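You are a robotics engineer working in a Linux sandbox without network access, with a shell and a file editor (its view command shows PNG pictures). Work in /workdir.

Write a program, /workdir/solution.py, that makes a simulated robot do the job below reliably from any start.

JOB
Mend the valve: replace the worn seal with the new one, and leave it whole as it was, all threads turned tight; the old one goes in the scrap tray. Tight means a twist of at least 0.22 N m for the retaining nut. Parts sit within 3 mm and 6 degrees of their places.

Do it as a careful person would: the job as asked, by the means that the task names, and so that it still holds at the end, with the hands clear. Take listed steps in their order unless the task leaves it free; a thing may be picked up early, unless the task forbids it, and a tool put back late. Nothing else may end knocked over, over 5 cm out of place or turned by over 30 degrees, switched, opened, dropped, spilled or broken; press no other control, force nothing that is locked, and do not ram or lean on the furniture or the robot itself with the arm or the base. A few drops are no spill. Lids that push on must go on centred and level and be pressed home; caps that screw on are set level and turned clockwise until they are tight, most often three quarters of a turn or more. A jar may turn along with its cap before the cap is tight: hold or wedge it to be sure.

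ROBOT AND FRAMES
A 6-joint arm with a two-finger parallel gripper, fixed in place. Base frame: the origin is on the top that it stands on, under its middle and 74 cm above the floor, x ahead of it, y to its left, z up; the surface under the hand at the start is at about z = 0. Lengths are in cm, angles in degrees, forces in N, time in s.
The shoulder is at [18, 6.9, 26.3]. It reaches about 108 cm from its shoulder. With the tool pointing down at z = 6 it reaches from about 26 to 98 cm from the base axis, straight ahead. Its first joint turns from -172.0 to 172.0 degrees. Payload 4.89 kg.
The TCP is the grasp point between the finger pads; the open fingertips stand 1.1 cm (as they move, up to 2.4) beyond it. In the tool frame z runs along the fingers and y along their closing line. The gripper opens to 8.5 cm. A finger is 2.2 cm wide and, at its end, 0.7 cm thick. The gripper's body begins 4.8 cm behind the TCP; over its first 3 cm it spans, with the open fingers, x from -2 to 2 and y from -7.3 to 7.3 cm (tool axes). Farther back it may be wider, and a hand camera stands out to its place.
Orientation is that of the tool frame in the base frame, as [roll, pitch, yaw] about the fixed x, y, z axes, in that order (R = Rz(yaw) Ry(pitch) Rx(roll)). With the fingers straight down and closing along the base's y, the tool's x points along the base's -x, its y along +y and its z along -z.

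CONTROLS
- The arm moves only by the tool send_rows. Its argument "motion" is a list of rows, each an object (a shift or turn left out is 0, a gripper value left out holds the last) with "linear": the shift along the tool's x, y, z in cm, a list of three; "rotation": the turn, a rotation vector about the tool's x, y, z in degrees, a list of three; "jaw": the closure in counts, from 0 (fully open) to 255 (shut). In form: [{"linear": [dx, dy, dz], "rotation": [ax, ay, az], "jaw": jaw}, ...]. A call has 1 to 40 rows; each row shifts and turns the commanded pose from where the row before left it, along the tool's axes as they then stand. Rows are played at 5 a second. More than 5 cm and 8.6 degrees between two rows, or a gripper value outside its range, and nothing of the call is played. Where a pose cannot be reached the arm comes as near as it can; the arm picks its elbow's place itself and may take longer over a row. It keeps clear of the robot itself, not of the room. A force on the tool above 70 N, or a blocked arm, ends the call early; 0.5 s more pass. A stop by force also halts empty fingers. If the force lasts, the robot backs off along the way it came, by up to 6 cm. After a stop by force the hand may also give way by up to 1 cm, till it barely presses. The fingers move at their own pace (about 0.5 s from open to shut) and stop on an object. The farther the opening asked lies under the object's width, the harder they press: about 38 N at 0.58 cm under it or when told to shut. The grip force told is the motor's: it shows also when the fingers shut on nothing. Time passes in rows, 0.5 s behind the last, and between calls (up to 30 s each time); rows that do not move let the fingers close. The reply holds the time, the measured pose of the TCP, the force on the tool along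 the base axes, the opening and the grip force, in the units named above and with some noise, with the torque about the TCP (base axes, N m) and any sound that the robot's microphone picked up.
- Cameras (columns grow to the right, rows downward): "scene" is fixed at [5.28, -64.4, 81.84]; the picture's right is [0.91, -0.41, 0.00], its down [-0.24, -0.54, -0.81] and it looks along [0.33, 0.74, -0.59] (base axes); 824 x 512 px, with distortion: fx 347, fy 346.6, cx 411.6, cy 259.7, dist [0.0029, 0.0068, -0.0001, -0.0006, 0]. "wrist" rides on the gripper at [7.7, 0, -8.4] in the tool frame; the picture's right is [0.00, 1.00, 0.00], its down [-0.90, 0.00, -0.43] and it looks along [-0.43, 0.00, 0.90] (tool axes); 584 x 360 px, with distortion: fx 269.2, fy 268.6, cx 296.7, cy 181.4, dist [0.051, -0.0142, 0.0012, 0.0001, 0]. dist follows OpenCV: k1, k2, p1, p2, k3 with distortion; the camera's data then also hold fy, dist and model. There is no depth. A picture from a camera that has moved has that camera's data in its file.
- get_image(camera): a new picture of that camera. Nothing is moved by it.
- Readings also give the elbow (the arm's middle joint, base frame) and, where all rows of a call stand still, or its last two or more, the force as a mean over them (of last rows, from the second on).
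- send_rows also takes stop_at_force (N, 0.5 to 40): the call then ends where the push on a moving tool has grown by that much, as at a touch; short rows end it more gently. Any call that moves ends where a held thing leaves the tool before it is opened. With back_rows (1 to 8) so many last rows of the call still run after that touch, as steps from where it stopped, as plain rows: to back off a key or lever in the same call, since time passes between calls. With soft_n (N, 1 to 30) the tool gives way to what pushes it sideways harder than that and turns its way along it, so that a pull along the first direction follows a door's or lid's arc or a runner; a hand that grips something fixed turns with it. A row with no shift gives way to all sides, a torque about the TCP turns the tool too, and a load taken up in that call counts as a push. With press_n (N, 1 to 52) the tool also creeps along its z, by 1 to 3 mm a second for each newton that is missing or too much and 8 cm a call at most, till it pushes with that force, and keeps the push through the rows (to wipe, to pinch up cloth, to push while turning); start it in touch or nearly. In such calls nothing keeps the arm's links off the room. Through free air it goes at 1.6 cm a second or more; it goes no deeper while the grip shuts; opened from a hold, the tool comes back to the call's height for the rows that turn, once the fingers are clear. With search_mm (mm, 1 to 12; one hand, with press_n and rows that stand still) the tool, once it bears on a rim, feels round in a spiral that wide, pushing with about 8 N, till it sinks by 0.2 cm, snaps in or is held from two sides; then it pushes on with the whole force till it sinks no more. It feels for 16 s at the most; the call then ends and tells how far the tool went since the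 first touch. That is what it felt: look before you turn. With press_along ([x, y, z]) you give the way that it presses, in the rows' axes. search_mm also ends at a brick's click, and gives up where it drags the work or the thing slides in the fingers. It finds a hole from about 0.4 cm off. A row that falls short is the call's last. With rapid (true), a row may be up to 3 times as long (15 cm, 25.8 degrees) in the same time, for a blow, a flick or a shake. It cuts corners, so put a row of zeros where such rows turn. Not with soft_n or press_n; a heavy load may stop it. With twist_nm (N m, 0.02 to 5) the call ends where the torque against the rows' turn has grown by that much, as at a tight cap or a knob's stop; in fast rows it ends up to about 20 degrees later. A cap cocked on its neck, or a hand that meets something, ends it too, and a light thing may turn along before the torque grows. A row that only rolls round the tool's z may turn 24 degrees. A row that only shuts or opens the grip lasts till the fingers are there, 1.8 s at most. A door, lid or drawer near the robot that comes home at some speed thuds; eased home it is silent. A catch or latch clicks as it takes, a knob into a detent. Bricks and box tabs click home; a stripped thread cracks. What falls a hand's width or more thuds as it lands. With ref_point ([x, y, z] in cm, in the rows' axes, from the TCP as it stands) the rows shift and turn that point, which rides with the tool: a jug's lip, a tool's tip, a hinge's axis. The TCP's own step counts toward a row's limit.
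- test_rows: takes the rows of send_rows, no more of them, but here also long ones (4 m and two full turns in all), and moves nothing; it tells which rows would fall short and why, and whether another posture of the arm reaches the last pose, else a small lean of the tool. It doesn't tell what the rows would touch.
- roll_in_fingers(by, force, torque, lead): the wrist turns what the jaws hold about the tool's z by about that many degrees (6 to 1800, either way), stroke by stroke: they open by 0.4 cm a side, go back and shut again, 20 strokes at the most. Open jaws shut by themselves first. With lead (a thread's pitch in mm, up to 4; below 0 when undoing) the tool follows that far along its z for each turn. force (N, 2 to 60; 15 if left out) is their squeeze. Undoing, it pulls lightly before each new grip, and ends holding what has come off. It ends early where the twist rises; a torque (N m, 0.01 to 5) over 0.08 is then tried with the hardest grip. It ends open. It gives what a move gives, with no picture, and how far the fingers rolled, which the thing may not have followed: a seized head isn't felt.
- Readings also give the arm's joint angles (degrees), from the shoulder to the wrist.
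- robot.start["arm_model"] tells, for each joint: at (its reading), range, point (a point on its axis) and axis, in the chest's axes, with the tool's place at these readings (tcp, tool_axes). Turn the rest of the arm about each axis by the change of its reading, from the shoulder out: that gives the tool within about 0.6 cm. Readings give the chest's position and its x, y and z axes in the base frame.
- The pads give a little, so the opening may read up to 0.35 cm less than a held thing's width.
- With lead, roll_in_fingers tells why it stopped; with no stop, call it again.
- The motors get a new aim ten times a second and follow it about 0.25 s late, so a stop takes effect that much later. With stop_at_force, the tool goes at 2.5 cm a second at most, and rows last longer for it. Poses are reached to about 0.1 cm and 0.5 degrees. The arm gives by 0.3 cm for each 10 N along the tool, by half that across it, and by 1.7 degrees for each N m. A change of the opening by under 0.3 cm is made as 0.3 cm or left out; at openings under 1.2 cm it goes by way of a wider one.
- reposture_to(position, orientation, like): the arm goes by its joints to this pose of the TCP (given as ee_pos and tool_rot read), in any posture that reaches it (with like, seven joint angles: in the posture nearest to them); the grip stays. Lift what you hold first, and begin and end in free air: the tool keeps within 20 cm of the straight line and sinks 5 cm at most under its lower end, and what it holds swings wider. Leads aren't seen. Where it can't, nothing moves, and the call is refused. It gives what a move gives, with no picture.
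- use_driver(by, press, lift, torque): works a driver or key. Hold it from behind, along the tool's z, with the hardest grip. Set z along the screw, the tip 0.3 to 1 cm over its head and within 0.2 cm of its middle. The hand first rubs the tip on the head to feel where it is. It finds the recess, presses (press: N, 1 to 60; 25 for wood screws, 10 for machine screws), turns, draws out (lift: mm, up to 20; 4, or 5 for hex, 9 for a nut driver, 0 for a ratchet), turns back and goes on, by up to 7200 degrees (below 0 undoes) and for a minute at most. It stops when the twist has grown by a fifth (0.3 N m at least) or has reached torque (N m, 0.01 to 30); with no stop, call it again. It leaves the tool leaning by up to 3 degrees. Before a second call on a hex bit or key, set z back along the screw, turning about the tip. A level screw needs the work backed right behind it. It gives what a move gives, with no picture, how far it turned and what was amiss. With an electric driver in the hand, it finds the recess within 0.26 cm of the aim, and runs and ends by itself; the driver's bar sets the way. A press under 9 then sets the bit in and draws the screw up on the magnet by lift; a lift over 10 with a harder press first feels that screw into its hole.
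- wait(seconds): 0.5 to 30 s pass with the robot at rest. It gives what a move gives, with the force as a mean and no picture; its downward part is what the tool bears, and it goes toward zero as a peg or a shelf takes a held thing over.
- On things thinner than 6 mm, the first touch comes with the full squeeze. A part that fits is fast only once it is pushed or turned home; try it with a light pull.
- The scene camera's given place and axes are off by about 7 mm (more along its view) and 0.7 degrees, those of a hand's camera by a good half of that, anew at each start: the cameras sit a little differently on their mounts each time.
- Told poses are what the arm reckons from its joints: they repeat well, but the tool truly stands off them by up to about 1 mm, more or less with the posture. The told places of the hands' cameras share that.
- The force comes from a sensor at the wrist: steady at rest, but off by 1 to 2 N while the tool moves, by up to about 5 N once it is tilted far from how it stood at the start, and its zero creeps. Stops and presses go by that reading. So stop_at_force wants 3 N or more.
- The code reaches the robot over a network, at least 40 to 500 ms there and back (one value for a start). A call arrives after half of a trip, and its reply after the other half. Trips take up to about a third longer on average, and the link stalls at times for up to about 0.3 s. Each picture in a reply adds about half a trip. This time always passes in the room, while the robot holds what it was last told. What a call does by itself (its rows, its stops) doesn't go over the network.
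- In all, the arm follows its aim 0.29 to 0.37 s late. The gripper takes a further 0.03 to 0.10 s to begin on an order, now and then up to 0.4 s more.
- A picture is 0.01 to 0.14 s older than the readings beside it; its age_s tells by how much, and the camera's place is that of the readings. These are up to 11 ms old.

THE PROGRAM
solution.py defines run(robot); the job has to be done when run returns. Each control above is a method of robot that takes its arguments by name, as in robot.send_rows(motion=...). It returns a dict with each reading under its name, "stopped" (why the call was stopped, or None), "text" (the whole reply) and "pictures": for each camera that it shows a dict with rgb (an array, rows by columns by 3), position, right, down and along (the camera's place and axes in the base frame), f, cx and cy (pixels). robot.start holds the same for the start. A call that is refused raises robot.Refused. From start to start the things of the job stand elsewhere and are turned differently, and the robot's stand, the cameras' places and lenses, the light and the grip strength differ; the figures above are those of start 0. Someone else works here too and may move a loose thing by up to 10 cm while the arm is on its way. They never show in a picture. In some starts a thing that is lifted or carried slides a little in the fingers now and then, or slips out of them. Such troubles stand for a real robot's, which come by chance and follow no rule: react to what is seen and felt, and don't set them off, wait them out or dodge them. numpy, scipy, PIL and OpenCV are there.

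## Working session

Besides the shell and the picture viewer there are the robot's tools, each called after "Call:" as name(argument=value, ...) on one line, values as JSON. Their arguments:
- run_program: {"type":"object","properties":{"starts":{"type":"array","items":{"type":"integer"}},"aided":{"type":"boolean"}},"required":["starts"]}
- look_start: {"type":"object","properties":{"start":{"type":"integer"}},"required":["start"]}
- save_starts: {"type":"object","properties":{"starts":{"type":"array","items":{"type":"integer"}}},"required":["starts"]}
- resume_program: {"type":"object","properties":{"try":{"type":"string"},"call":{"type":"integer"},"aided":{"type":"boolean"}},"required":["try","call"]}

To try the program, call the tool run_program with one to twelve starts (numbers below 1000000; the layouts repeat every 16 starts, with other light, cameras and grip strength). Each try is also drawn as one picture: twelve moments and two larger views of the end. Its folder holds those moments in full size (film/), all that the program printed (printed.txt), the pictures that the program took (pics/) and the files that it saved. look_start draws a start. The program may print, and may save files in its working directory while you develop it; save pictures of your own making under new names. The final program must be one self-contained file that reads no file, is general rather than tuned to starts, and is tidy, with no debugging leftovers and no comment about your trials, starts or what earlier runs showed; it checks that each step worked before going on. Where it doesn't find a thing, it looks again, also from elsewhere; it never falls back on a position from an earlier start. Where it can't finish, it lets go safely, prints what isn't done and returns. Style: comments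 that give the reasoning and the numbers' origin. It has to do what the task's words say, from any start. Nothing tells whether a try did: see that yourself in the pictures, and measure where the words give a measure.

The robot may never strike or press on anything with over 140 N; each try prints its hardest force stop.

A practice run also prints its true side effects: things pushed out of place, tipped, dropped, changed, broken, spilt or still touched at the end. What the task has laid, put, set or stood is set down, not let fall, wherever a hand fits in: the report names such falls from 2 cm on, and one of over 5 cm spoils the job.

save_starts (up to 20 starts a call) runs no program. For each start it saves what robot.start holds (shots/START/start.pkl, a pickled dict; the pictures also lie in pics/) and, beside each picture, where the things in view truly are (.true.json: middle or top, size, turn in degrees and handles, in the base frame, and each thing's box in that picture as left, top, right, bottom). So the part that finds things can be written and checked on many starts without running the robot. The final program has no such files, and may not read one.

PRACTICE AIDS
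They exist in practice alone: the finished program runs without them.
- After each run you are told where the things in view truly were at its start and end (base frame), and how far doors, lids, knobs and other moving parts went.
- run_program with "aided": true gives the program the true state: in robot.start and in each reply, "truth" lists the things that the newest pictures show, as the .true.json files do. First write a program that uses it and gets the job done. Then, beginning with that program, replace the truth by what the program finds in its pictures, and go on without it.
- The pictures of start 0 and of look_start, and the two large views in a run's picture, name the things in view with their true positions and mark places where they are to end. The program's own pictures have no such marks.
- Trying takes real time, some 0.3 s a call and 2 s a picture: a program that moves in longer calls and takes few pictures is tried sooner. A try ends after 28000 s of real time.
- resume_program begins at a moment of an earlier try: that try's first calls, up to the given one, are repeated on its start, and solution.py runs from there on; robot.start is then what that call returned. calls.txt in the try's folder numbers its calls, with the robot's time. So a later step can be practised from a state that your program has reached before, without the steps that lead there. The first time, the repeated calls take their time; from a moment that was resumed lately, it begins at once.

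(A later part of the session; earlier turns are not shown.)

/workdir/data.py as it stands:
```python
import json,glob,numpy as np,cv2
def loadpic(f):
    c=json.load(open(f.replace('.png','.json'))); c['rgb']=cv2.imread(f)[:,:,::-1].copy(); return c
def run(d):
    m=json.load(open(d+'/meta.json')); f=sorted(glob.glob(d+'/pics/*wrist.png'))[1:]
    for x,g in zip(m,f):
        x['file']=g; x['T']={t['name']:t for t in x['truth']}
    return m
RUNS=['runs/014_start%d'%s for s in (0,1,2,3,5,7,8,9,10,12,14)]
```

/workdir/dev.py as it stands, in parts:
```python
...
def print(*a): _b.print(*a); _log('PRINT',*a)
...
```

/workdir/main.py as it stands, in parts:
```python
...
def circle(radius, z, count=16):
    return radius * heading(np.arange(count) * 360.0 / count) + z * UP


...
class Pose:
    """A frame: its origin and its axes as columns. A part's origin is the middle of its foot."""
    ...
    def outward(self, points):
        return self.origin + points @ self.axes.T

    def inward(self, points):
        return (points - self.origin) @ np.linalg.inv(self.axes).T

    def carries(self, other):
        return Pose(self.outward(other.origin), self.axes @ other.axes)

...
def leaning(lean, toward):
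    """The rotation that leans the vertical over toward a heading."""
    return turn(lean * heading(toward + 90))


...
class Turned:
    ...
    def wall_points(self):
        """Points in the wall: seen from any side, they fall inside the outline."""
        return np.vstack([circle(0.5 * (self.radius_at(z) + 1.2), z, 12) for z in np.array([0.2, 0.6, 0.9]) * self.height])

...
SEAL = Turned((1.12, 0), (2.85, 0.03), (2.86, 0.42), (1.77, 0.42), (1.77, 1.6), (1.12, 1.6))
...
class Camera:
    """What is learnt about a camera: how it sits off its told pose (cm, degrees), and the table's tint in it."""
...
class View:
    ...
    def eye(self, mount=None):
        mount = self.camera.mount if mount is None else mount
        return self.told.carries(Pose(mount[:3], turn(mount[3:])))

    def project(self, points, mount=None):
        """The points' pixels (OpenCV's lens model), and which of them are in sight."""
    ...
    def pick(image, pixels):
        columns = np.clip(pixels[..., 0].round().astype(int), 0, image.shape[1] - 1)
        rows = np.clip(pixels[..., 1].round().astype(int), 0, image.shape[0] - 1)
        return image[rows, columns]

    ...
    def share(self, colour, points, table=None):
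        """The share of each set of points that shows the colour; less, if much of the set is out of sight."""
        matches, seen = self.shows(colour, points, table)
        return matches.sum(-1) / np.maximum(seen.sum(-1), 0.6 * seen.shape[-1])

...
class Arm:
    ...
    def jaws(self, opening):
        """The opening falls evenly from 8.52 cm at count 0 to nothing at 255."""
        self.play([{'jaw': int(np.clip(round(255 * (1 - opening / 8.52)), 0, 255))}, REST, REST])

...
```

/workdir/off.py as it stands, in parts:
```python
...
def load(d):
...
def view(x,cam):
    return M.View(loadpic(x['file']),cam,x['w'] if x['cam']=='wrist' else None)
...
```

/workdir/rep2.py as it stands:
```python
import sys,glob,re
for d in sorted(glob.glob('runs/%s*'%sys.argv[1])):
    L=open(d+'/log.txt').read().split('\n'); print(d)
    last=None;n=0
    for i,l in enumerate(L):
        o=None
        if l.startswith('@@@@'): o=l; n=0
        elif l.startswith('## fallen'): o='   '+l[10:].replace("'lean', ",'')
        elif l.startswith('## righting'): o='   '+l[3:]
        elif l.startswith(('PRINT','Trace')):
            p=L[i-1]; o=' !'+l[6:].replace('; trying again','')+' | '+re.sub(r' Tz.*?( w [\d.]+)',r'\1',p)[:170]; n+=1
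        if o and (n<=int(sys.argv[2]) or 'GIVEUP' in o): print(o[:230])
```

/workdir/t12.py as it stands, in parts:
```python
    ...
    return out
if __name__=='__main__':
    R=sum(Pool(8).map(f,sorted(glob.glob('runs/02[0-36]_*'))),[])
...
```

```bash
cd /workdir; python3 rep2.py 027 8 | cut -c1-215
```

```text
runs/027_start48
@@@@ DROP flush button [-4.0, -1.0, 0.0] 28 19
   flush button 2 [51.0, -28.0, 0.0] 0.65 ([26.88, 126.76, 73.85], 79.0, 90)
   flush button 2 [62.0, -27.0, 0.0] 0.44 ([33.92, 125.89, 73.91], 90.0, 90)
   flush button 3 [74.0, 24.0, 0.0] 0 None
   flush button 3 [63.0, 25.0, 0.0] 0 None
   flush button 3 [55.0, -3.0, 0.0] 0.38 ([30.16, 148.77, 74.11], 84.0, 90)
   flush button 2 [61.0, -27.0, 0.0] 0.49 ([33.79, 125.75, 73.78], 91.0, 90)
   righting [59.87, -27.1, 2.68] turned -16 tilt -45 -> -46 goal -90 cost 19.9
 !flush button: the hand met something | 149 take_from_table/take_fallen 287.2 [60.04, -27.24, 2.88] F [-0.1, 1.2, -0.5] w 5.84   stopped in row 37: the force on the tool changed b
   flush button 2 [59.0, -27.0, 0.0] 0.64 ([31.66, 127.59, 73.85], 82.0, 90)
   flush button 2 [61.0, -26.0, 0.0] 0.45 ([33.92, 127.24, 75.08], 106.0, 90)
   flush button 2 [51.0, -27.0, 0.0] 0.7 ([26.38, 127.29, 73.97], 77.0, 90)
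   flush button 2 [51.0, -27.0, 0.0] 0.68 ([26.18, 127.39, 74.53], 76.0, 90)
   flush button 2 [61.0, -26.0, 0.0] 0.51 ([33.35, 125.36, 74.22], 89.0, 90)
   righting [59.77, -27.84, 3.13] turned -17 tilt -45 -> 44 goal 0 cost 17.3
 !flush button: the fingers did not close on it | 254 grip/jaws 502.3 [59.93, -27.88, 3.18] F [1.6, 0.6, 3.0] w 0.0   
   flush button 2 [59.0, -27.0, 0.0] 0.59 ([31.05, 127.63, 74.05], 99.0, 90)
   flush button 2 [61.0, -26.0, 0.0] 0.51 ([33.56, 126.52, 74.4], 105.0, 90)
   righting [60.23, -26.18, 3.19] turned -173 tilt 45 -> -60 goal 0 cost 23.6
 !flush button: the fingers did not close on it | 308 grip/jaws 623.2 [60.31, -26.13, 3.32] F [0.2, 1.2, -0.4] w 0.0   
   flush button 2 [59.0, -26.0, 0.0] 0.59 ([31.63, 127.86, 73.68], 78.0, 90)
   flush button 2 [61.0, -26.0, 0.0] 0.39 ([33.33, 125.39, 73.99], 91.0, 90)
   flush button 2 [51.0, -27.0, 0.0] 0.71 ([26.31, 127.38, 74.02], 76.0, 90)
   flush button 3 [75.0, 25.0, 0.0] 0.57 ([52.36, 179.19, 74.02], 66.0, 90)
   righting [77.29, 26.33, 2.93] turned 24 tilt 45 -> 21 goal 90 cost 28.7
 !flush button: the hand met something | 384 take_from_table/take_fallen 785.6 [76.97, 25.97, 3.11] F [-0.2, -0.7, -0.7] w 5.8   stopped in row 37: the force on the tool changed b
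   flush button 3 [78.0, 27.0, 0.0] 0.52 ([51.88, 179.57, 74.04], 64.0, 90)
   righting [76.78, 26.73, 2.94] turned -159 tilt -45 -> -19 goal -90 cost 27.4
 !flush button: the hand met something | 411 take_from_table/take_fallen 851.9 [73.02, 25.02, 8.59] F [0.8, 0.2, -0.6] w 5.76   stopped in row 27: the arm was blocked (forearm on
   flush button 3 [77.0, 27.0, 0.0] 0.58 ([53.47, 178.32, 73.63], 65.0, 90)
   righting [79.23, 26.29, 3.05] turned -154 tilt 0 -> -65 goal 0 cost 24.2
 !flush button: the hand met something | 439 take_fallen/travel 902.6 [75.51, 20.88, 28.94] F [0.0, -0.9, -0.3] w 7.88   stopped in row 29: the force on the tool passed it
   flush button 3 [79.0, 26.0, 0.0] 0.57 ([54.9, 176.78, 73.79], 65.0, 90)
   righting [80.4, 24.48, 3.03] turned 26 tilt 0 -> 35 goal 30 cost 23.5
 !flush button: the hand met something | 468 take_fallen/travel 943.4 [78.12, 21.4, 28.12] F [0.0, -0.2, -0.9] w 8.44   stopped in row 13: the force on the tool passed it
   flush button 3 [80.0, 24.0, 0.0] 0.57 ([56.36, 175.34, 73.71], 64.0, 90)
   righting [81.28, 22.49, 2.62] turned -153 tilt -45 -> -19 goal -90 cost 28.6
 !flush button: the hand met something | 499 take_from_table/take_fallen 997.0 [77.88, 19.28, 9.42] F [0.1, 0.0, -1.1] w 5.84   stopped in row 22: the arm was blocked (forearm on
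 !GIVEUP flush button the flush button failed 8 times | PRINT flush button: the hand met something; trying again
 !GIVEUP retaining nut the retaining nut failed 8 times | PRINT retaining nut: the hand met something; trying again
runs/027_start49
@@@@ DROP flush button [4.0, -4.0, 0.0] 28 -20
   flush button 3 [107.0, -2.0, 0.0] 0.64 ([0.07, -0.17, -0.05], 3.0, 0)
 !flush button: the arm cannot get there | 134 test would fall short: row 8, 9, 10, 11, 12, 13 (row 8: joint 3 at its end (1 is at the shoulder); short by 3.7 cm 
   flush button 3 [108.0, -3.0, 0.0] 0.62 ([0.08, -0.14, -0.01], 2.0, 0)
 !flush button: the arm cannot get there | 207 test would fall short: row 8, 9, 10, 11, 12, 13 (row 8: joint 3 at its end (1 is at the shoulder); short by 3.6 cm 
   flush button 3 [108.0, -3.0, 0.0] 0.57 ([0.14, -0.15, -0.16], 7.0, 0)
 !flush button: the arm cannot get there | 280 test would fall short: row 8, 9, 10, 11, 12, 13 (row 8: joint 3 at its end (1 is at the shoulder); short by 4.0 cm 
   flush button 3 [108.0, -3.0, 0.0] 0.63 ([0.09, -0.15, -0.06], 2.0, 0)
 !flush button: the arm cannot get there | 353 test would fall short: row 8, 9, 10, 11, 12, 13 (row 8: joint 3 at its end (1 is at the shoulder); short by 3.7 cm 
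   flush button 3 [108.0, -3.0, 0.0] 0.64 ([0.09, -0.14, -0.04], 2.0, 0)
 !flush button: the arm cannot get there | 426 test would fall short: row 8, 9, 10, 11, 12, 13 (row 8: joint 3 at its end (1 is at the shoulder); short by 3.7 cm 
   flush button 3 [108.0, -3.0, 0.0] 0.57 ([0.1, -0.16, -0.05], 16.0, 0)
   righting [106.98, -3.01, 2.46] turned -21 tilt 45 -> 29 goal 0 cost 1.8
   flush button 3 [59.0, -13.0, 0.0] 0.69 ([-0.03, -0.11, -0.04], 3.0, 0)
@@@@ GOT flush button 0
@@@@ DROP retaining nut [1.0, 4.0, 0.0] 28 11
   retaining nut 3 [66.0, 18.0, 0.0] 0.83 ([0.06, -0.06, -0.11], 1.0, 0)
@@@@ GOT retaining nut 0
 !retaining nut: it slipped out of the fingers | 553 hover/travel 686.1 [65.98, 18.73, 18.68] F [-1.1, -0.4, -0.7] w 0.0 ([-3.7, -0.6, -17.3], 0) ['heard: thud'] stopped in row 6: the held thing left the tool; th
   retaining nut 3 [63.0, 18.0, 0.0] 0.83 ([0.05, -0.04, -0.08], 1.0, 0)
@@@@ GOT retaining nut 0
@@@@ DROP float [32.0, 9.0, 0.0] 11 -59
   float 3 [89.0, 15.0, 0.0] 0.92 ([0.08, -0.08, 0.07], 23.0, 23)
   righting [87.88, 15.02, 3.97] turned 35 tilt 0 -> -23 goal 0 cost 17.3
   float 3 [79.0, -11.0, 0.0] 0.9 ([-0.03, -0.06, -0.05], 1.0, 0)
@@@@ GOT float 0
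@@@@ DROP piston [6.0, 2.0, 0.0] 28 -17
   piston 3 [83.0, -27.0, 0.0] 0.29 ([-77.19, -27.78, 74.02], 109.0, 93)
   piston 2 [60.0, 6.0, 0.0] 0.47 ([-101.52, 4.68, 75.46], 62.0, 93)
   piston 3 [119.0, 56.0, 0.0] 0 None
   piston 3 [57.0, 2.0, 0.0] 0.41 ([-105.88, 5.08, 75.06], 142.0, 93)
   piston 3 [91.0, 38.0, 0.0] 0 None
   piston 3 [94.0, -27.0, 0.0] 0.24 ([-66.61, -27.78, 73.94], 109.0, 93)
   piston 2 [59.0, 5.0, 0.0] 0.4 ([-101.37, 5.45, 74.7], 92.0, 93)
   piston 2 [59.0, 10.0, 0.0] 0.45 ([-101.33, 10.07, 74.08], 94.0, 93)
   piston 3 [83.0, 20.0, 0.0] 0 None
   piston 3 [81.0, 15.0, 0.0] 0 None
   piston 3 [78.0, -6.0, 0.0] 0 None
   piston 2 [55.0, 2.0, 0.0] 0.39 ([-106.11, 3.84, 75.43], 136.0, 93)
 !GIVEUP piston the piston is nowhere to be seen | ## fallen piston 2 [55.0, 2.0, 0.0] 0.39 ([-106.11, 3.84, 75.43], 'lean', 136.0, 93)
@@@@ DROP worn seal [28.0, 10.0, 0.0] 16 -104
   worn seal 3 [88.0, 14.0, 0.0] 0.69 ([0.05, -0.07, -0.03], 179.0, 180)
@@@@ GOT worn seal 180
@@@@ DROP new seal [-5.0, 7.0, 0.0] 28 -9
   new seal 3 [47.0, 27.0, 0.0] 0.8 ([0.02, 0.03, 0.05], 120.0, 121)
   righting [47.57, 25.37, 3.25] turned 57 tilt 45 -> -15 goal -180 cost 19.3
   new seal 3 [65.0, -5.0, 0.0] 0.98 ([0.02, -0.06, -0.11], 179.0, 180)
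   righting [65.47, -5.72, 2.25] turned 139 tilt 45 -> -66 goal -70 cost 7.7
   new seal 3 [65.0, -5.0, 0.0] 0.81 ([0.04, -0.14, -0.08], 1.0, 0)
@@@@ GOT new seal 0
runs/027_start50
@@@@ DROP flush button [-0.0, -7.0, 0.0] 28 17
   flush button 3 [70.0, -14.0, 0.0] 0.73 ([0.01, 0.16, 0.27], 159.0, 180)
   righting [69.5, -14.62, 2.37] turned 41 tilt 45 -> -26 goal -90 cost 0.4
   flush button 3 [43.0, -5.0, 0.0] 0.33 ([0.42, 1.32, 0.79], 29.0, 0)
   flush button 3 [43.0, -10.0, 0.0] 0.73 ([-0.01, -0.03, -0.03], 2.0, 0)
@@@@ GOT flush button 0
@@@@ DROP retaining nut [-7.0, -2.0, 0.0] 28 -10
   retaining nut 3 [12.0, 12.0, 0.0] 0.64 ([-0.03, -0.09, 0.0], 1.0, 0)
   retaining nut 3 [67.0, 19.0, 0.0] 0.52 ([57.46, 7.91, 1.22], 79.0, 0)
   retaining nut 3 [104.0, 47.0, 0.0] 0.36 ([94.73, 36.9, 0.78], 104.0, 0)
   retaining nut 2 [60.0, 8.0, 0.0] 0.59 ([49.16, -4.45, 0.83], 90.0, 0)
   retaining nut 3 [15.0, 35.0, 0.0] 0 None
   retaining nut 3 [28.0, 40.0, 0.0] 0 None
   retaining nut 3 [12.0, 12.0, 0.0] 0.66 ([-0.06, -0.1, -0.08], 1.0, 0)
 !retaining nut: the arm cannot get there | 393 test would fall short: row 16, 17, 18, 19, 20 (row 16: the arm would meet the robot's body; short by 4.4 cm and 0.0
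   retaining nut 3 [11.0, 11.0, 0.0] 0.63 ([-0.03, -0.12, -0.05], 1.0, 0)
   retaining nut 3 [12.0, 12.0, 0.0] 0.63 ([-0.08, -0.09, -0.09], 1.0, 0)
   retaining nut 3 [67.0, 19.0, 0.0] 0.54 ([57.35, 6.82, 0.65], 97.0, 0)
   retaining nut 3 [39.0, 59.0, 0.0] 0 None
   retaining nut 3 [34.0, 61.0, 0.0] 0.22 ([22.91, 48.31, 1.01], 61.0, 0)
   retaining nut 2 [60.0, 8.0, 0.0] 0.57 ([49.18, -3.86, 0.94], 89.0, 0)
   retaining nut 3 [15.0, 35.0, 0.0] 0 None
   retaining nut 3 [12.0, 12.0, 0.0] 0.62 ([-0.04, -0.1, -0.05], 1.0, 0)
   retaining nut 3 [96.0, -27.0, 0.0] 0.27 ([83.11, -38.81, 0.87], 122.0, 0)
   retaining nut 3 [32.0, -26.0, 0.0] 0.25 ([22.4, -39.61, 0.45], 121.0, 0)
   retaining nut 3 [67.0, 19.0, 0.0] 0.55 ([57.45, 7.95, 0.96], 102.0, 0)
   retaining nut 3 [25.0, 46.0, 0.0] 0 None
   retaining nut 2 [54.0, 2.0, 0.0] 0.69 ([42.96, -7.79, 0.66], 95.0, 0)
 !GIVEUP retaining nut the retaining nut is nowhere to be seen | ## fallen retaining nut 2 [54.0, 2.0, 0.0] 0.69 ([42.96, -7.79, 0.66], 'lean', 95.0, 0)
@@@@ DROP float [9.0, -20.0, 0.0] 10 -66
   float 3 [63.0, -10.0, 0.0] 0.97 ([-0.04, -0.06, -0.07], 0.0, 0)
@@@@ GOT float 0
@@@@ DROP piston [35.0, 5.0, 0.0] 14 -75
   piston 3 [87.0, 22.0, 0.0] 0.83 ([-0.07, -0.06, 0.01], 93.0, 93)
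   righting [85.4, 21.56, 3.65] turned 84 tilt 30 -> -63 goal 0 cost 2.1
   piston 3 [49.0, -13.0, 0.0] 0.82 ([0.03, -0.04, -0.06], 0.0, 0)
@@@@ GOT piston 0
@@@@ DROP worn seal [32.0, -0.0, 0.0] 12 -49
   worn seal 3 [87.0, 4.0, 0.0] 0.7 ([-0.03, 0.02, -0.05], 28.0, 29)
   righting [87.52, 4.53, 4.68] turned -2 tilt 0 -> 27 goal 0 cost 18.7
@@@@ GOT worn seal 27
 !new seal: it slipped out of the fingers | 813 grip/jaws 1718.6 [73.11, 3.24, 3.04] F [-1.6, -1.4, 0.3] w 3.17   stopped in row 3: the held thing left the tool; th
   new seal 3 [74.0, 2.0, 0.0] 0.86 ([-0.05, -0.07, -0.07], 0.0, 0)
@@@@ DROP new seal [-4.0, -6.0, 0.0] 28 -3
   new seal 3 [45.0, 2.0, 0.0] 0.88 ([-0.01, -0.07, -0.07], 0.0, 0)
 !new seal: the fingers are empty | 909 look ['take_standing', 'look']
   new seal 3 [45.0, 2.0, 0.0] 0.88 ([-0.01, -0.05, -0.1], 0.0, 0)
 !new seal: the fingers are empty | 955 look ['take_standing', 'look']
   new seal 3 [45.0, 2.0, 0.0] 0.89 ([0.01, -0.01, -0.08], 1.0, 0)
 !new seal: the fingers are empty | 1001 look ['take_standing', 'look']
   new seal 3 [45.0, 2.0, 0.0] 0.88 ([-0.04, -0.02, -0.07], 0.0, 0)
 !new seal: the fingers are empty | 1047 look ['take_standing', 'look']
   new seal 3 [45.0, 2.0, 0.0] 0.88 ([-0.05, -0.03, -0.06], 0.0, 0)
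 !new seal: the fingers are empty | 1093 look ['take_standing', 'look']
   new seal 3 [45.0, 2.0, 0.0] 0.87 ([-0.07, 0.01, -0.08], 0.0, 0)
 !new seal: the fingers are empty | 1139 look ['take_standing', 'look']
   new seal 3 [45.0, 2.0, 0.0] 0.86 ([-0.07, 0.03, -0.08], 1.0, 0)
 !new seal: the fingers are empty | 1185 look ['take_standing', 'look']
   new seal 3 [45.0, 2.0, 0.0] 0.87 ([-0.05, -0.04, -0.07], 0.0, 0)
 !new seal: the fingers are empty | 1231 look ['take_standing', 'look']
 !GIVEUP new seal the new seal failed 8 times | PRINT new seal: the fingers are empty; trying again
runs/027_start51
@@@@ DROP flush button [28.0, -13.0, 0.0] 15 -50
   flush button 3 [100.0, -7.0, 0.0] 0.67 ([0.23, -0.12, -0.36], 2.0, 180)
 !flush button: the arm cannot get there | 140 test would fall short: row 9, 10, 11, 12, 13 (row 9: joint 3 at its end (1 is at the shoulder); short by 7.8 cm and
   flush button 3 [101.0, -7.0, 0.0] 0.66 ([0.23, -0.2, -0.22], 176.0, 180)
   righting [100.79, -7.23, 2.36] turned -13 tilt 30 -> -64 goal -90 cost 1.6
   flush button 3 [53.0, -23.0, 0.0] 0.3 ([0.75, 1.65, 0.77], 79.0, 47)
   flush button 3 [10.0, -37.0, 0.0] 0.32 ([-45.24, -10.17, 0.21], 79.0, 47)
   flush button 3 [54.0, -27.0, 0.0] 0.52 ([0.16, -0.5, 0.28], 124.0, 47)
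   righting [53.96, -27.7, 3.11] turned 7 tilt 0 -> 34 goal 90 cost 3.7
   flush button 3 [53.0, -23.0, 0.0] 0.71 ([0.04, -0.16, -0.1], 3.0, 0)
@@@@ GOT flush button 0
 !flush button: it slipped out of the fingers | 260 park/set_down 451.0 [53.04, -23.42, 9.7] F [-0.2, -0.4, 0.7] w 0.0 ([2.0, -3.4, -7.6], 68)  stopped in row 3: the held thing left the tool; th
   flush button 3 [52.0, -27.0, 0.0] 0.5 ([-0.28, -0.05, 1.11], 127.0, 47)
   righting [51.62, -27.55, 3.94] turned 23 tilt 0 -> -37 goal -90 cost 3.4
 !flush button: it slipped out of the fingers | 309 hover/travel 561.5 [46.01, -16.92, 27.96] F [0.1, -0.1, 0.2] w 0.0 ([11.9, -1.4, -25.7], 110) ['heard: thud'] stopped in row 18: the held thing left the tool; t
   flush button 3 [59.0, -22.0, 0.0] 0.82 ([0.14, -0.1, -0.38], 1.0, 180)
@@@@ GOT flush button 180
@@@@ DROP retaining nut [3.0, -3.0, 0.0] 28 6
   retaining nut 3 [52.0, -13.0, 0.0] 0.91 ([0.16, -0.19, -0.08], 0.0, 0)
@@@@ GOT retaining nut 0
@@@@ DROP float [7.0, -4.0, 0.0] 28 -6
   float 3 [89.0, -1.0, 0.0] 0.96 ([0.11, -0.14, -0.09], 1.0, 180)
@@@@ GOT float 180
@@@@ DROP piston [2.0, -4.0, 0.0] 28 -8
   piston 3 [8.0, -37.0, 0.0] 0.22 ([-45.51, -35.32, -6.39], 104.0, 0)
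   piston 3 [28.0, -37.0, 0.0] 0.24 ([-26.49, -34.46, -4.9], 51.0, 0)
   piston 3 [13.0, -37.0, 0.0] 0.25 ([-40.29, -35.21, -5.6], 104.0, 0)
   piston 3 [79.0, -37.0, 0.0] 0.27 ([22.16, -34.82, -6.16], 109.0, 0)
   piston 3 [33.0, -37.0, 0.0] 0.33 ([-20.58, -34.57, -5.54], 122.0, 0)
   piston 3 [40.0, -37.0, 0.0] 0.23 ([-12.25, -33.64, -5.22], 51.0, 0)
   piston 2 [60.0, -6.0, 0.0] 0.58 ([4.72, -2.87, -5.61], 93.0, 0)
   piston 2 [60.0, -1.0, 0.0] 0.51 ([4.71, 2.98, -6.61], 94.0, 0)
   piston 2 [56.0, -9.0, 0.0] 0.41 ([-0.66, -3.1, -6.09], 139.0, 0)
   piston 3 [51.0, -1.0, 0.0] 0.37 ([-3.8, 2.72, -5.97], 100.0, 0)
   piston 3 [28.0, 34.0, 0.0] 0 None
   piston 3 [31.0, 37.0, 0.0] 0 None
 !GIVEUP piston the piston is nowhere to be seen | ## fallen piston 3 [31.0, 37.0, 0.0] 0 None
@@@@ DROP worn seal [26.0, -12.0, 0.0] 15 -95
   worn seal 3 [82.0, -11.0, 0.0] 0.67 ([26.29, -7.73, -3.81], 164.0, 0)
   righting [81.32, -10.61, 3.71] turned -88 tilt 30 -> 45 goal -180 cost 25.4
 !worn seal: the hand met something | 723 take_from_table/take_fallen 1690.7 [81.29, -10.3, 4.16] F [0.9, -1.0, 3.6] w 7.13   stopped in row 36: the force on the tool changed b
   worn seal 3 [81.0, -11.0, 0.0] 0.65 ([26.07, -7.96, -3.68], 146.0, 0)
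   righting [81.15, -11.65, 3.78] turned -72 tilt 0 -> 34 goal -180 cost 31.0
@@@@ GOT worn seal 0
 !new seal: it slipped out of the fingers | 776 grip/jaws 1812.3 [76.78, 3.27, 3.05] F [-0.1, 0.4, 0.4] w 3.23   stopped in row 3: the held thing left the tool; th
 !GIVEUP new seal the new seal is nowhere to be seen | ## newcomers [] [76.8, 4.2, 0.8]
```

```bash
cd /workdir && grep -n -B22 "^776 grip" runs/027_start51/log.txt | cut -c1-190; grep -h "^776\|^775\|^774" runs/027_start51/calls.txt | cut -c1-600; grep -c "grip/jaws.*left the tool" runs/02[0-7]_*/log.txt | grep -v ":0"; python3 - <<'EOF'
import sys; sys.path.insert(0,'/workdir')
from off import *
m=load('runs/027_start50')
for x in m:
    if x['call'] in (909,905,904,903,906): print(x['call'],x['who'],x['file'],x['w'])
EOF
```

```text
698-755 hover/travel 1774.0 [83.59, -13.09, 11.87] F [0.8, 0.0, 3.1] Tz -0.02 w 5.24 ([-28.6, 9.9, -6.1], 0)  
699-756 look ['hover', 'look']
700-## hold worn seal ([28.3, -10.31, 4.42], 'lean', 180.0, 0)
701-757 scrap/set_down 1778.4 [84.83, -13.07, 5.37] F [0.4, -0.4, 2.6] Tz 0.0 w 5.24 ([-29.8, 9.9, 0.4], 0)  
702-758 set_down/shift 1781.2 [84.88, -13.05, 3.69] F [1.6, 0.0, 2.5] Tz -0.07 w 5.24 ([-29.9, 9.9, 2.1], 0)  stopped in row 10: the force on the tool changed b
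703-759 set_down/jaws 1783.0 [84.88, -13.06, 3.69] F [1.2, -0.1, 2.4] Tz -0.04 w 7.13 ([-29.9, 9.9, 2.1], 0)  
704-760 set_down/shift 1785.3 [84.81, -13.13, 11.68] F [1.0, 0.1, 1.9] Tz -0.03 w 7.13   
705-762 look_at/look_from 1792.9 [80.63, -18.23, 29.95] F [0.8, 0.6, 0.8] Tz 0.04 w 7.13   
706-763 look ['look_from', 'look']
707-===== new seal <lambda>
708-764 locate/jaws 1795.3 [80.63, -18.23, 29.96] F [1.0, 0.6, 0.7] Tz 0.04 w 8.53   
709-766 look_at/look_from 1798.2 [74.41, -1.33, 30.0] F [0.5, 0.7, 0.9] Tz 0.03 w 8.53   
710-767 look ['look_from', 'look']
711-## locate new seal [76.98, 4.04, 0.0] ([0.18, -0.16, 0.0], 'lean', 0.0, 0)
712-768 test would fall short: row 5, 6 (row 5: joint 3 at its end (1 is at the shoulder); short by 0.6 cm and 7.0 degrees;
713-769 test would fall short: row 8, 9 (row 8: joint 3 at its end (1 is at the shoulder); short by 3.6 cm and 0.0 degrees;
714-## yaw 75 crowd 7.9
715-772 take_standing/travel 1804.0 [76.1, 0.22, 9.95] F [0.4, 0.7, -0.1] Tz 0.05 w 8.53   
716-773 look ['take_standing', 'look']
717-774 take_standing/jaws 1806.2 [76.09, 0.23, 9.96] F [0.5, 0.6, 0.0] Tz 0.06 w 5.64   
718-775 take_standing/go 1810.4 [76.68, 3.25, 3.03] F [-0.2, 0.1, 0.2] Tz 0.0 w 5.64   
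719-## grip new seal ([0.1, -0.12, 0.0], 'lean', 0.0, 0)
720:776 grip/jaws 1812.3 [76.78, 3.27, 3.05] F [-0.1, 0.4, 0.4] Tz 0.04 w 3.23   stopped in row 3: the held thing left the tool; th
774 1806.2 s send_rows
775 1810.4 s send_rows
776 1812.3 s send_rows
runs/027_start50/log.txt:1
runs/027_start51/log.txt:1
905 ['take_standing', 'look'] runs/027_start50/pics/964_wrist.png 8.52
909 ['take_standing', 'look'] runs/027_start50/pics/969_wrist.png 2.95
```

View /workdir/runs/027_start50/pics/969_wrist.png

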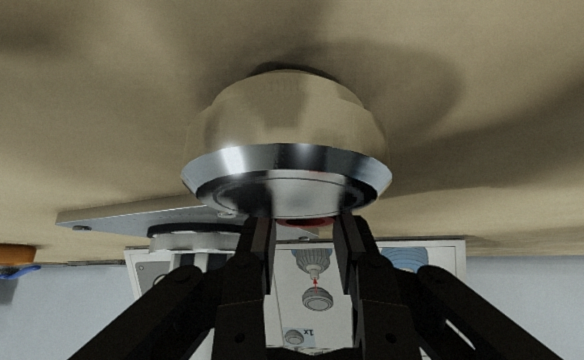

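```bash
cd /workdir && grep -n -B24 "^813 grip" runs/027_start50/log.txt | cut -c1-190; python3 - <<'EOF'
import sys; sys.path.insert(0,'/workdir')
from off import *
from scipy.spatial.transform import Rotation
m=load('runs/027_start50')
for x in m:
    if x['call'] in (909,):
        cam=M.Camera(); cam.mount=np.array(x['mount']); cam.tint=np.array(x['tint']); v=view(x,cam)
        tool=M.Pose(np.array(x['ee']),Rotation.from_euler('xyz',x['rot'],degrees=True).as_matrix())
        p=tool.carries(M.Pose(np.array(x['held'][0]),np.array(x['held'][1])))
        pts=p.outward(M.SEAL.wall_points()); px,seen=v.project(pts)
        print(cam.tint, v.share('red',pts), seen.sum()); print((v.pick(v.tint,px)-cam.tint).round(2)[seen]); print(px.round()[seen])
EOF
```

```text
716-789 test would fall short: row 13, 14, 15 (row 13: joint 3 at its end (1 is at the shoulder); short by 5.9 cm and 0.0 d
717-790 test would fall short: row 6, 7 (row 6: joint 3 at its end (1 is at the shoulder); short by 0.5 cm and 7.0 degrees;
718-791 test would fall short: row 12, 13 (row 12: joint 3 at its end (1 is at the shoulder); short by 2.4 cm and 0.0 degre
719-## yaw -35 crowd 21.1
720-794 hover/travel 1682.3 [89.69, 6.87, 12.45] F [-0.8, -1.6, 0.0] Tz 0.12 w 3.17 ([0.5, -0.4, -2.5], 5)  
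721-795 look ['hover', 'look']
722-## hold worn seal ([-0.0, 0.06, 0.23], 'lean', 0.0, 5)
723-796 scrap/set_down 1686.8 [89.39, 6.92, 6.0] F [-0.6, -1.9, -0.1] Tz 0.13 w 3.17 ([0.5, -0.3, -2.6], 4)  
724-797 set_down/shift 1690.0 [89.36, 6.92, 3.57] F [-0.8, -1.6, -0.3] Tz 0.14 w 3.17 ([0.5, -0.3, -2.3], 0)  stopped in row 12: the force on the tool changed b
725-798 set_down/jaws 1691.8 [89.37, 6.91, 3.59] F [-0.9, -1.6, -0.0] Tz 0.13 w 5.04 ([0.5, -0.3, -2.4], 0)  
726-799 set_down/shift 1694.1 [89.38, 6.91, 11.65] F [-0.9, -1.6, -0.2] Tz 0.1 w 5.04   
727-801 look_at/look_from 1699.5 [87.29, 1.21, 30.0] F [-0.3, -1.8, -0.2] Tz -0.05 w 5.04   
728-802 look ['look_from', 'look']
729-===== new seal <lambda>
730-803 locate/jaws 1702.0 [87.29, 1.21, 30.01] F [-0.2, -1.8, -0.3] Tz -0.04 w 8.52   
731-805 look_at/look_from 1704.8 [71.14, -1.66, 29.94] F [-0.6, -2.0, -0.4] Tz -0.05 w 8.52   
732-806 look ['look_from', 'look']
733-## locate new seal [73.85, 3.65, 0.0] ([-0.05, -0.05, 0.0], 'lean', 0.0, 0)
734-## yaw 25 crowd 8.0
735-809 take_standing/travel 1710.5 [70.47, 1.84, 9.95] F [-1.3, -1.5, -0.5] Tz 0.11 w 8.52   
736-810 look ['take_standing', 'look']
737-811 take_standing/jaws 1712.8 [70.48, 1.83, 9.98] F [-1.3, -1.5, -0.5] Tz 0.14 w 5.64   
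738-812 take_standing/go 1716.9 [73.15, 3.27, 3.07] F [-1.3, -1.8, -0.5] Tz 0.15 w 5.64   
739-## grip new seal ([-0.04, -0.03, 0.0], 'lean', 0.0, 0)
740:813 grip/jaws 1718.6 [73.11, 3.24, 3.04] F [-1.6, -1.4, 0.3] Tz 0.1 w 3.17   stopped in row 3: the held thing left the tool; th
[ 0.04052472 -0.18897057] 0.14814814814814814 27
[[-0.08  0.14]
 [-0.08  0.16]
 [-0.07  0.14]
 [-0.08  0.16]
 [-0.09  0.16]
 [-0.07  0.14]
 [-0.05  0.14]
 [-0.08  0.16]
 [-0.07  0.15]
 [-0.12  0.17]
 [-0.06  0.15]
 [-0.07  0.15]
 [-0.06  0.14]
 [-0.07  0.13]
 [-0.06  0.14]
 [-0.07  0.14]
 [-0.09  0.15]
 [-0.08  0.16]
 [-0.07  0.14]
 [ 0.52  0.04]
 [ 0.78  0.13]
 [ 0.92  0.08]
 [ 0.56  0.11]
 [-0.06  0.14]
 [-0.07  0.14]
 [-0.07  0.15]
 [-0.07  0.14]]
[[282. 204.]
 [299. 206.]
 [317. 205.]
 [344. 197.]
 [345. 191.]
 [334. 186.]
 [313. 183.]
 [288. 184.]
 [270. 188.]
 [264. 194.]
 [278. 211.]
 [287. 213.]
 [300. 215.]
 [315. 214.]
 [327. 212.]
 [326. 202.]
 [311. 200.]
 [293. 201.]
 [280. 204.]
 [287. 222.]
 [301. 223.]
 [315. 223.]
 [327. 221.]
 [326. 213.]
 [311. 211.]
 [293. 212.]
 [280. 214.]]
```

```bash
cd /workdir && cat > crops.py <<'EOF'
from off import *
import sys
def crops(runs,name,want,out,size=150,limit=48):
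    ims=[]
    for d in runs:
        for x in load(d):
            if x['cam']!='wrist' or x['held'] is not None and want!='held': continue
            t=[t for t in x['truth'] if t['name']==name]
            if not t or not want(t[0]) or x['ee'][2]>32: continue
            cam=M.Camera(); cam.mount=np.array(x['mount']); v=view(x,cam); c=np.array(t[0]['centre'])
            p,s=v.project(c[None]); dist=np.linalg.norm(v.eye().origin-c)
            if not s[0] or dist>45: continue
            r=3.6*269/dist; im=cv2.imread(x['file']); A=np.array([[size/2/r,0,size/2-p[0,0]*size/2/r],[0,size/2/r,size/2-p[0,1]*size/2/r]])
            q=cv2.warpAffine(im,A,(size,size),flags=cv2.INTER_CUBIC); cv2.putText(q,'%s %d t%d d%d'%(d[-2:],x['call'],t[0]['tilt'],dist),(2,12),0,0.4,(0,255,255),1); ims.append(q)
    ims=ims[::max(1,len(ims)//limit)][:limit]
    while len(ims)%8: ims.append(np.zeros_like(ims[0]))
    cv2.imwrite(out,np.vstack([np.hstack(ims[i:i+8]) for i in range(0,len(ims),8)]))
if __name__=='__main__':
    R=sorted(glob.glob('runs/02[67]_*'))
    crops(R,'flush button',lambda t:t['tilt']>170,'v/a.png',limit=24)
    crops(R,'flush button',lambda t:20<t['tilt']<170 and t['centre'][2]>0,'v/b.png',limit=24)
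    crops(R,'flush button',lambda t:t['tilt']<10 and 0<t['centre'][2]<3,'v/c.png',limit=16)
    cv2.imwrite('v/a.png',np.vstack([cv2.imread('v/%s.png'%k) for k in 'abc']))
EOF
python3 crops.py
```

```text
(no output)
```

View /workdir/v/a.png

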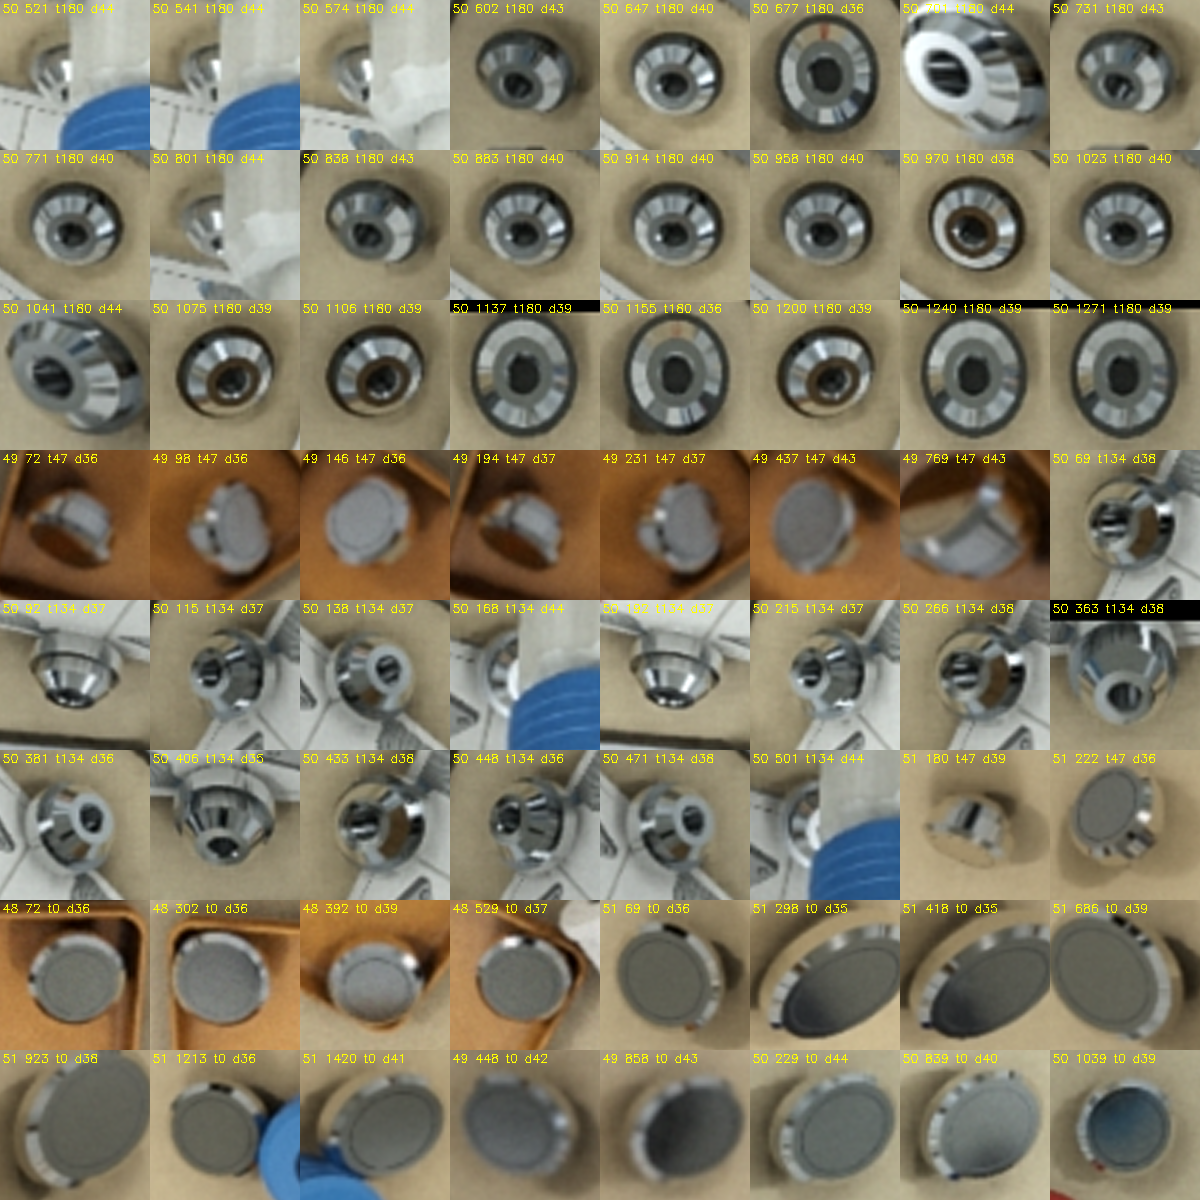

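```bash
cd /workdir && cat > t14.py <<'EOF'
from off import *
import sys
def draw(x,name,rings,size=420,R=3.0,flip=False):
    t=[t for t in x['truth'] if t['name']==name][0]
    cam=M.Camera(); cam.mount=np.array(x['mount']); v=view(x,cam); c=np.array(t['centre'])
    h=t['size'][2] if not flip else t['size'][2]
    P=M.Pose(c,M.leaning(180 if t['tilt']>90 else 0,0))
    p,s=v.project(c[None]); dist=v.eye().inward(c)[2]; r=R*269/dist*(1.25 if dist<12 else 1); k=size/2/r
    im=cv2.imread(x['file']); A=np.array([[k,0,size/2-p[0,0]*k],[0,k,size/2-p[0,1]*k]])
    q=cv2.warpAffine(im,A,(size,size),flags=cv2.INTER_CUBIC)
    for (rr,z),col in zip(rings,[(0,0,255),(0,255,0),(255,0,0),(0,255,255),(255,0,255),(255,255,0),(0,128,255)]):
        for u in v.project(P.outward(M.circle(rr,z-HH,40)))[0]@A[:,:2].T+A[:,2]: cv2.circle(q,tuple(int(a) for a in u),1,col,-1)
    return q
HH=1.25
rings=eval(sys.argv[1])
m=load('runs/027_start50'); x=[x for x in m if x['call']==909][0]
print([t for t in x['truth'] if t['name']=='flush button'])
m2={x['call']:x for x in load('runs/026_start50')}
ims=[draw(x,'flush button',rings)]+[draw(m2[c],'flush button',rings) for c in (647,677,701,1041,1137)]
print([t for t in m2[647]['truth'] if t['name']=='flush button'])
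cv2.imwrite('v/a.png',np.vstack([np.hstack(ims[:3]),np.hstack(ims[3:])]))
EOF
python3 t14.py "[(0.62,0),(1.1,0),(1.85,1.0),(2.2,1.1),(2.2,2.0),(1.88,2.5)]"
```

```text
[{'name': 'flush button', 'centre': [42.9, -5.3, 1.3], 'size': [4.4, 4.4, 2.5], 'yaw': -31.0, 'tilt': 0, 'foot_top_z': [0.0, 2.5]}]
[{'name': 'flush button', 'centre': [55.4, 18.1, 1.3], 'size': [4.4, 4.4, 2.5], 'yaw': 37.0, 'tilt': 180, 'foot_top_z': [0.0, 2.5]}]
```

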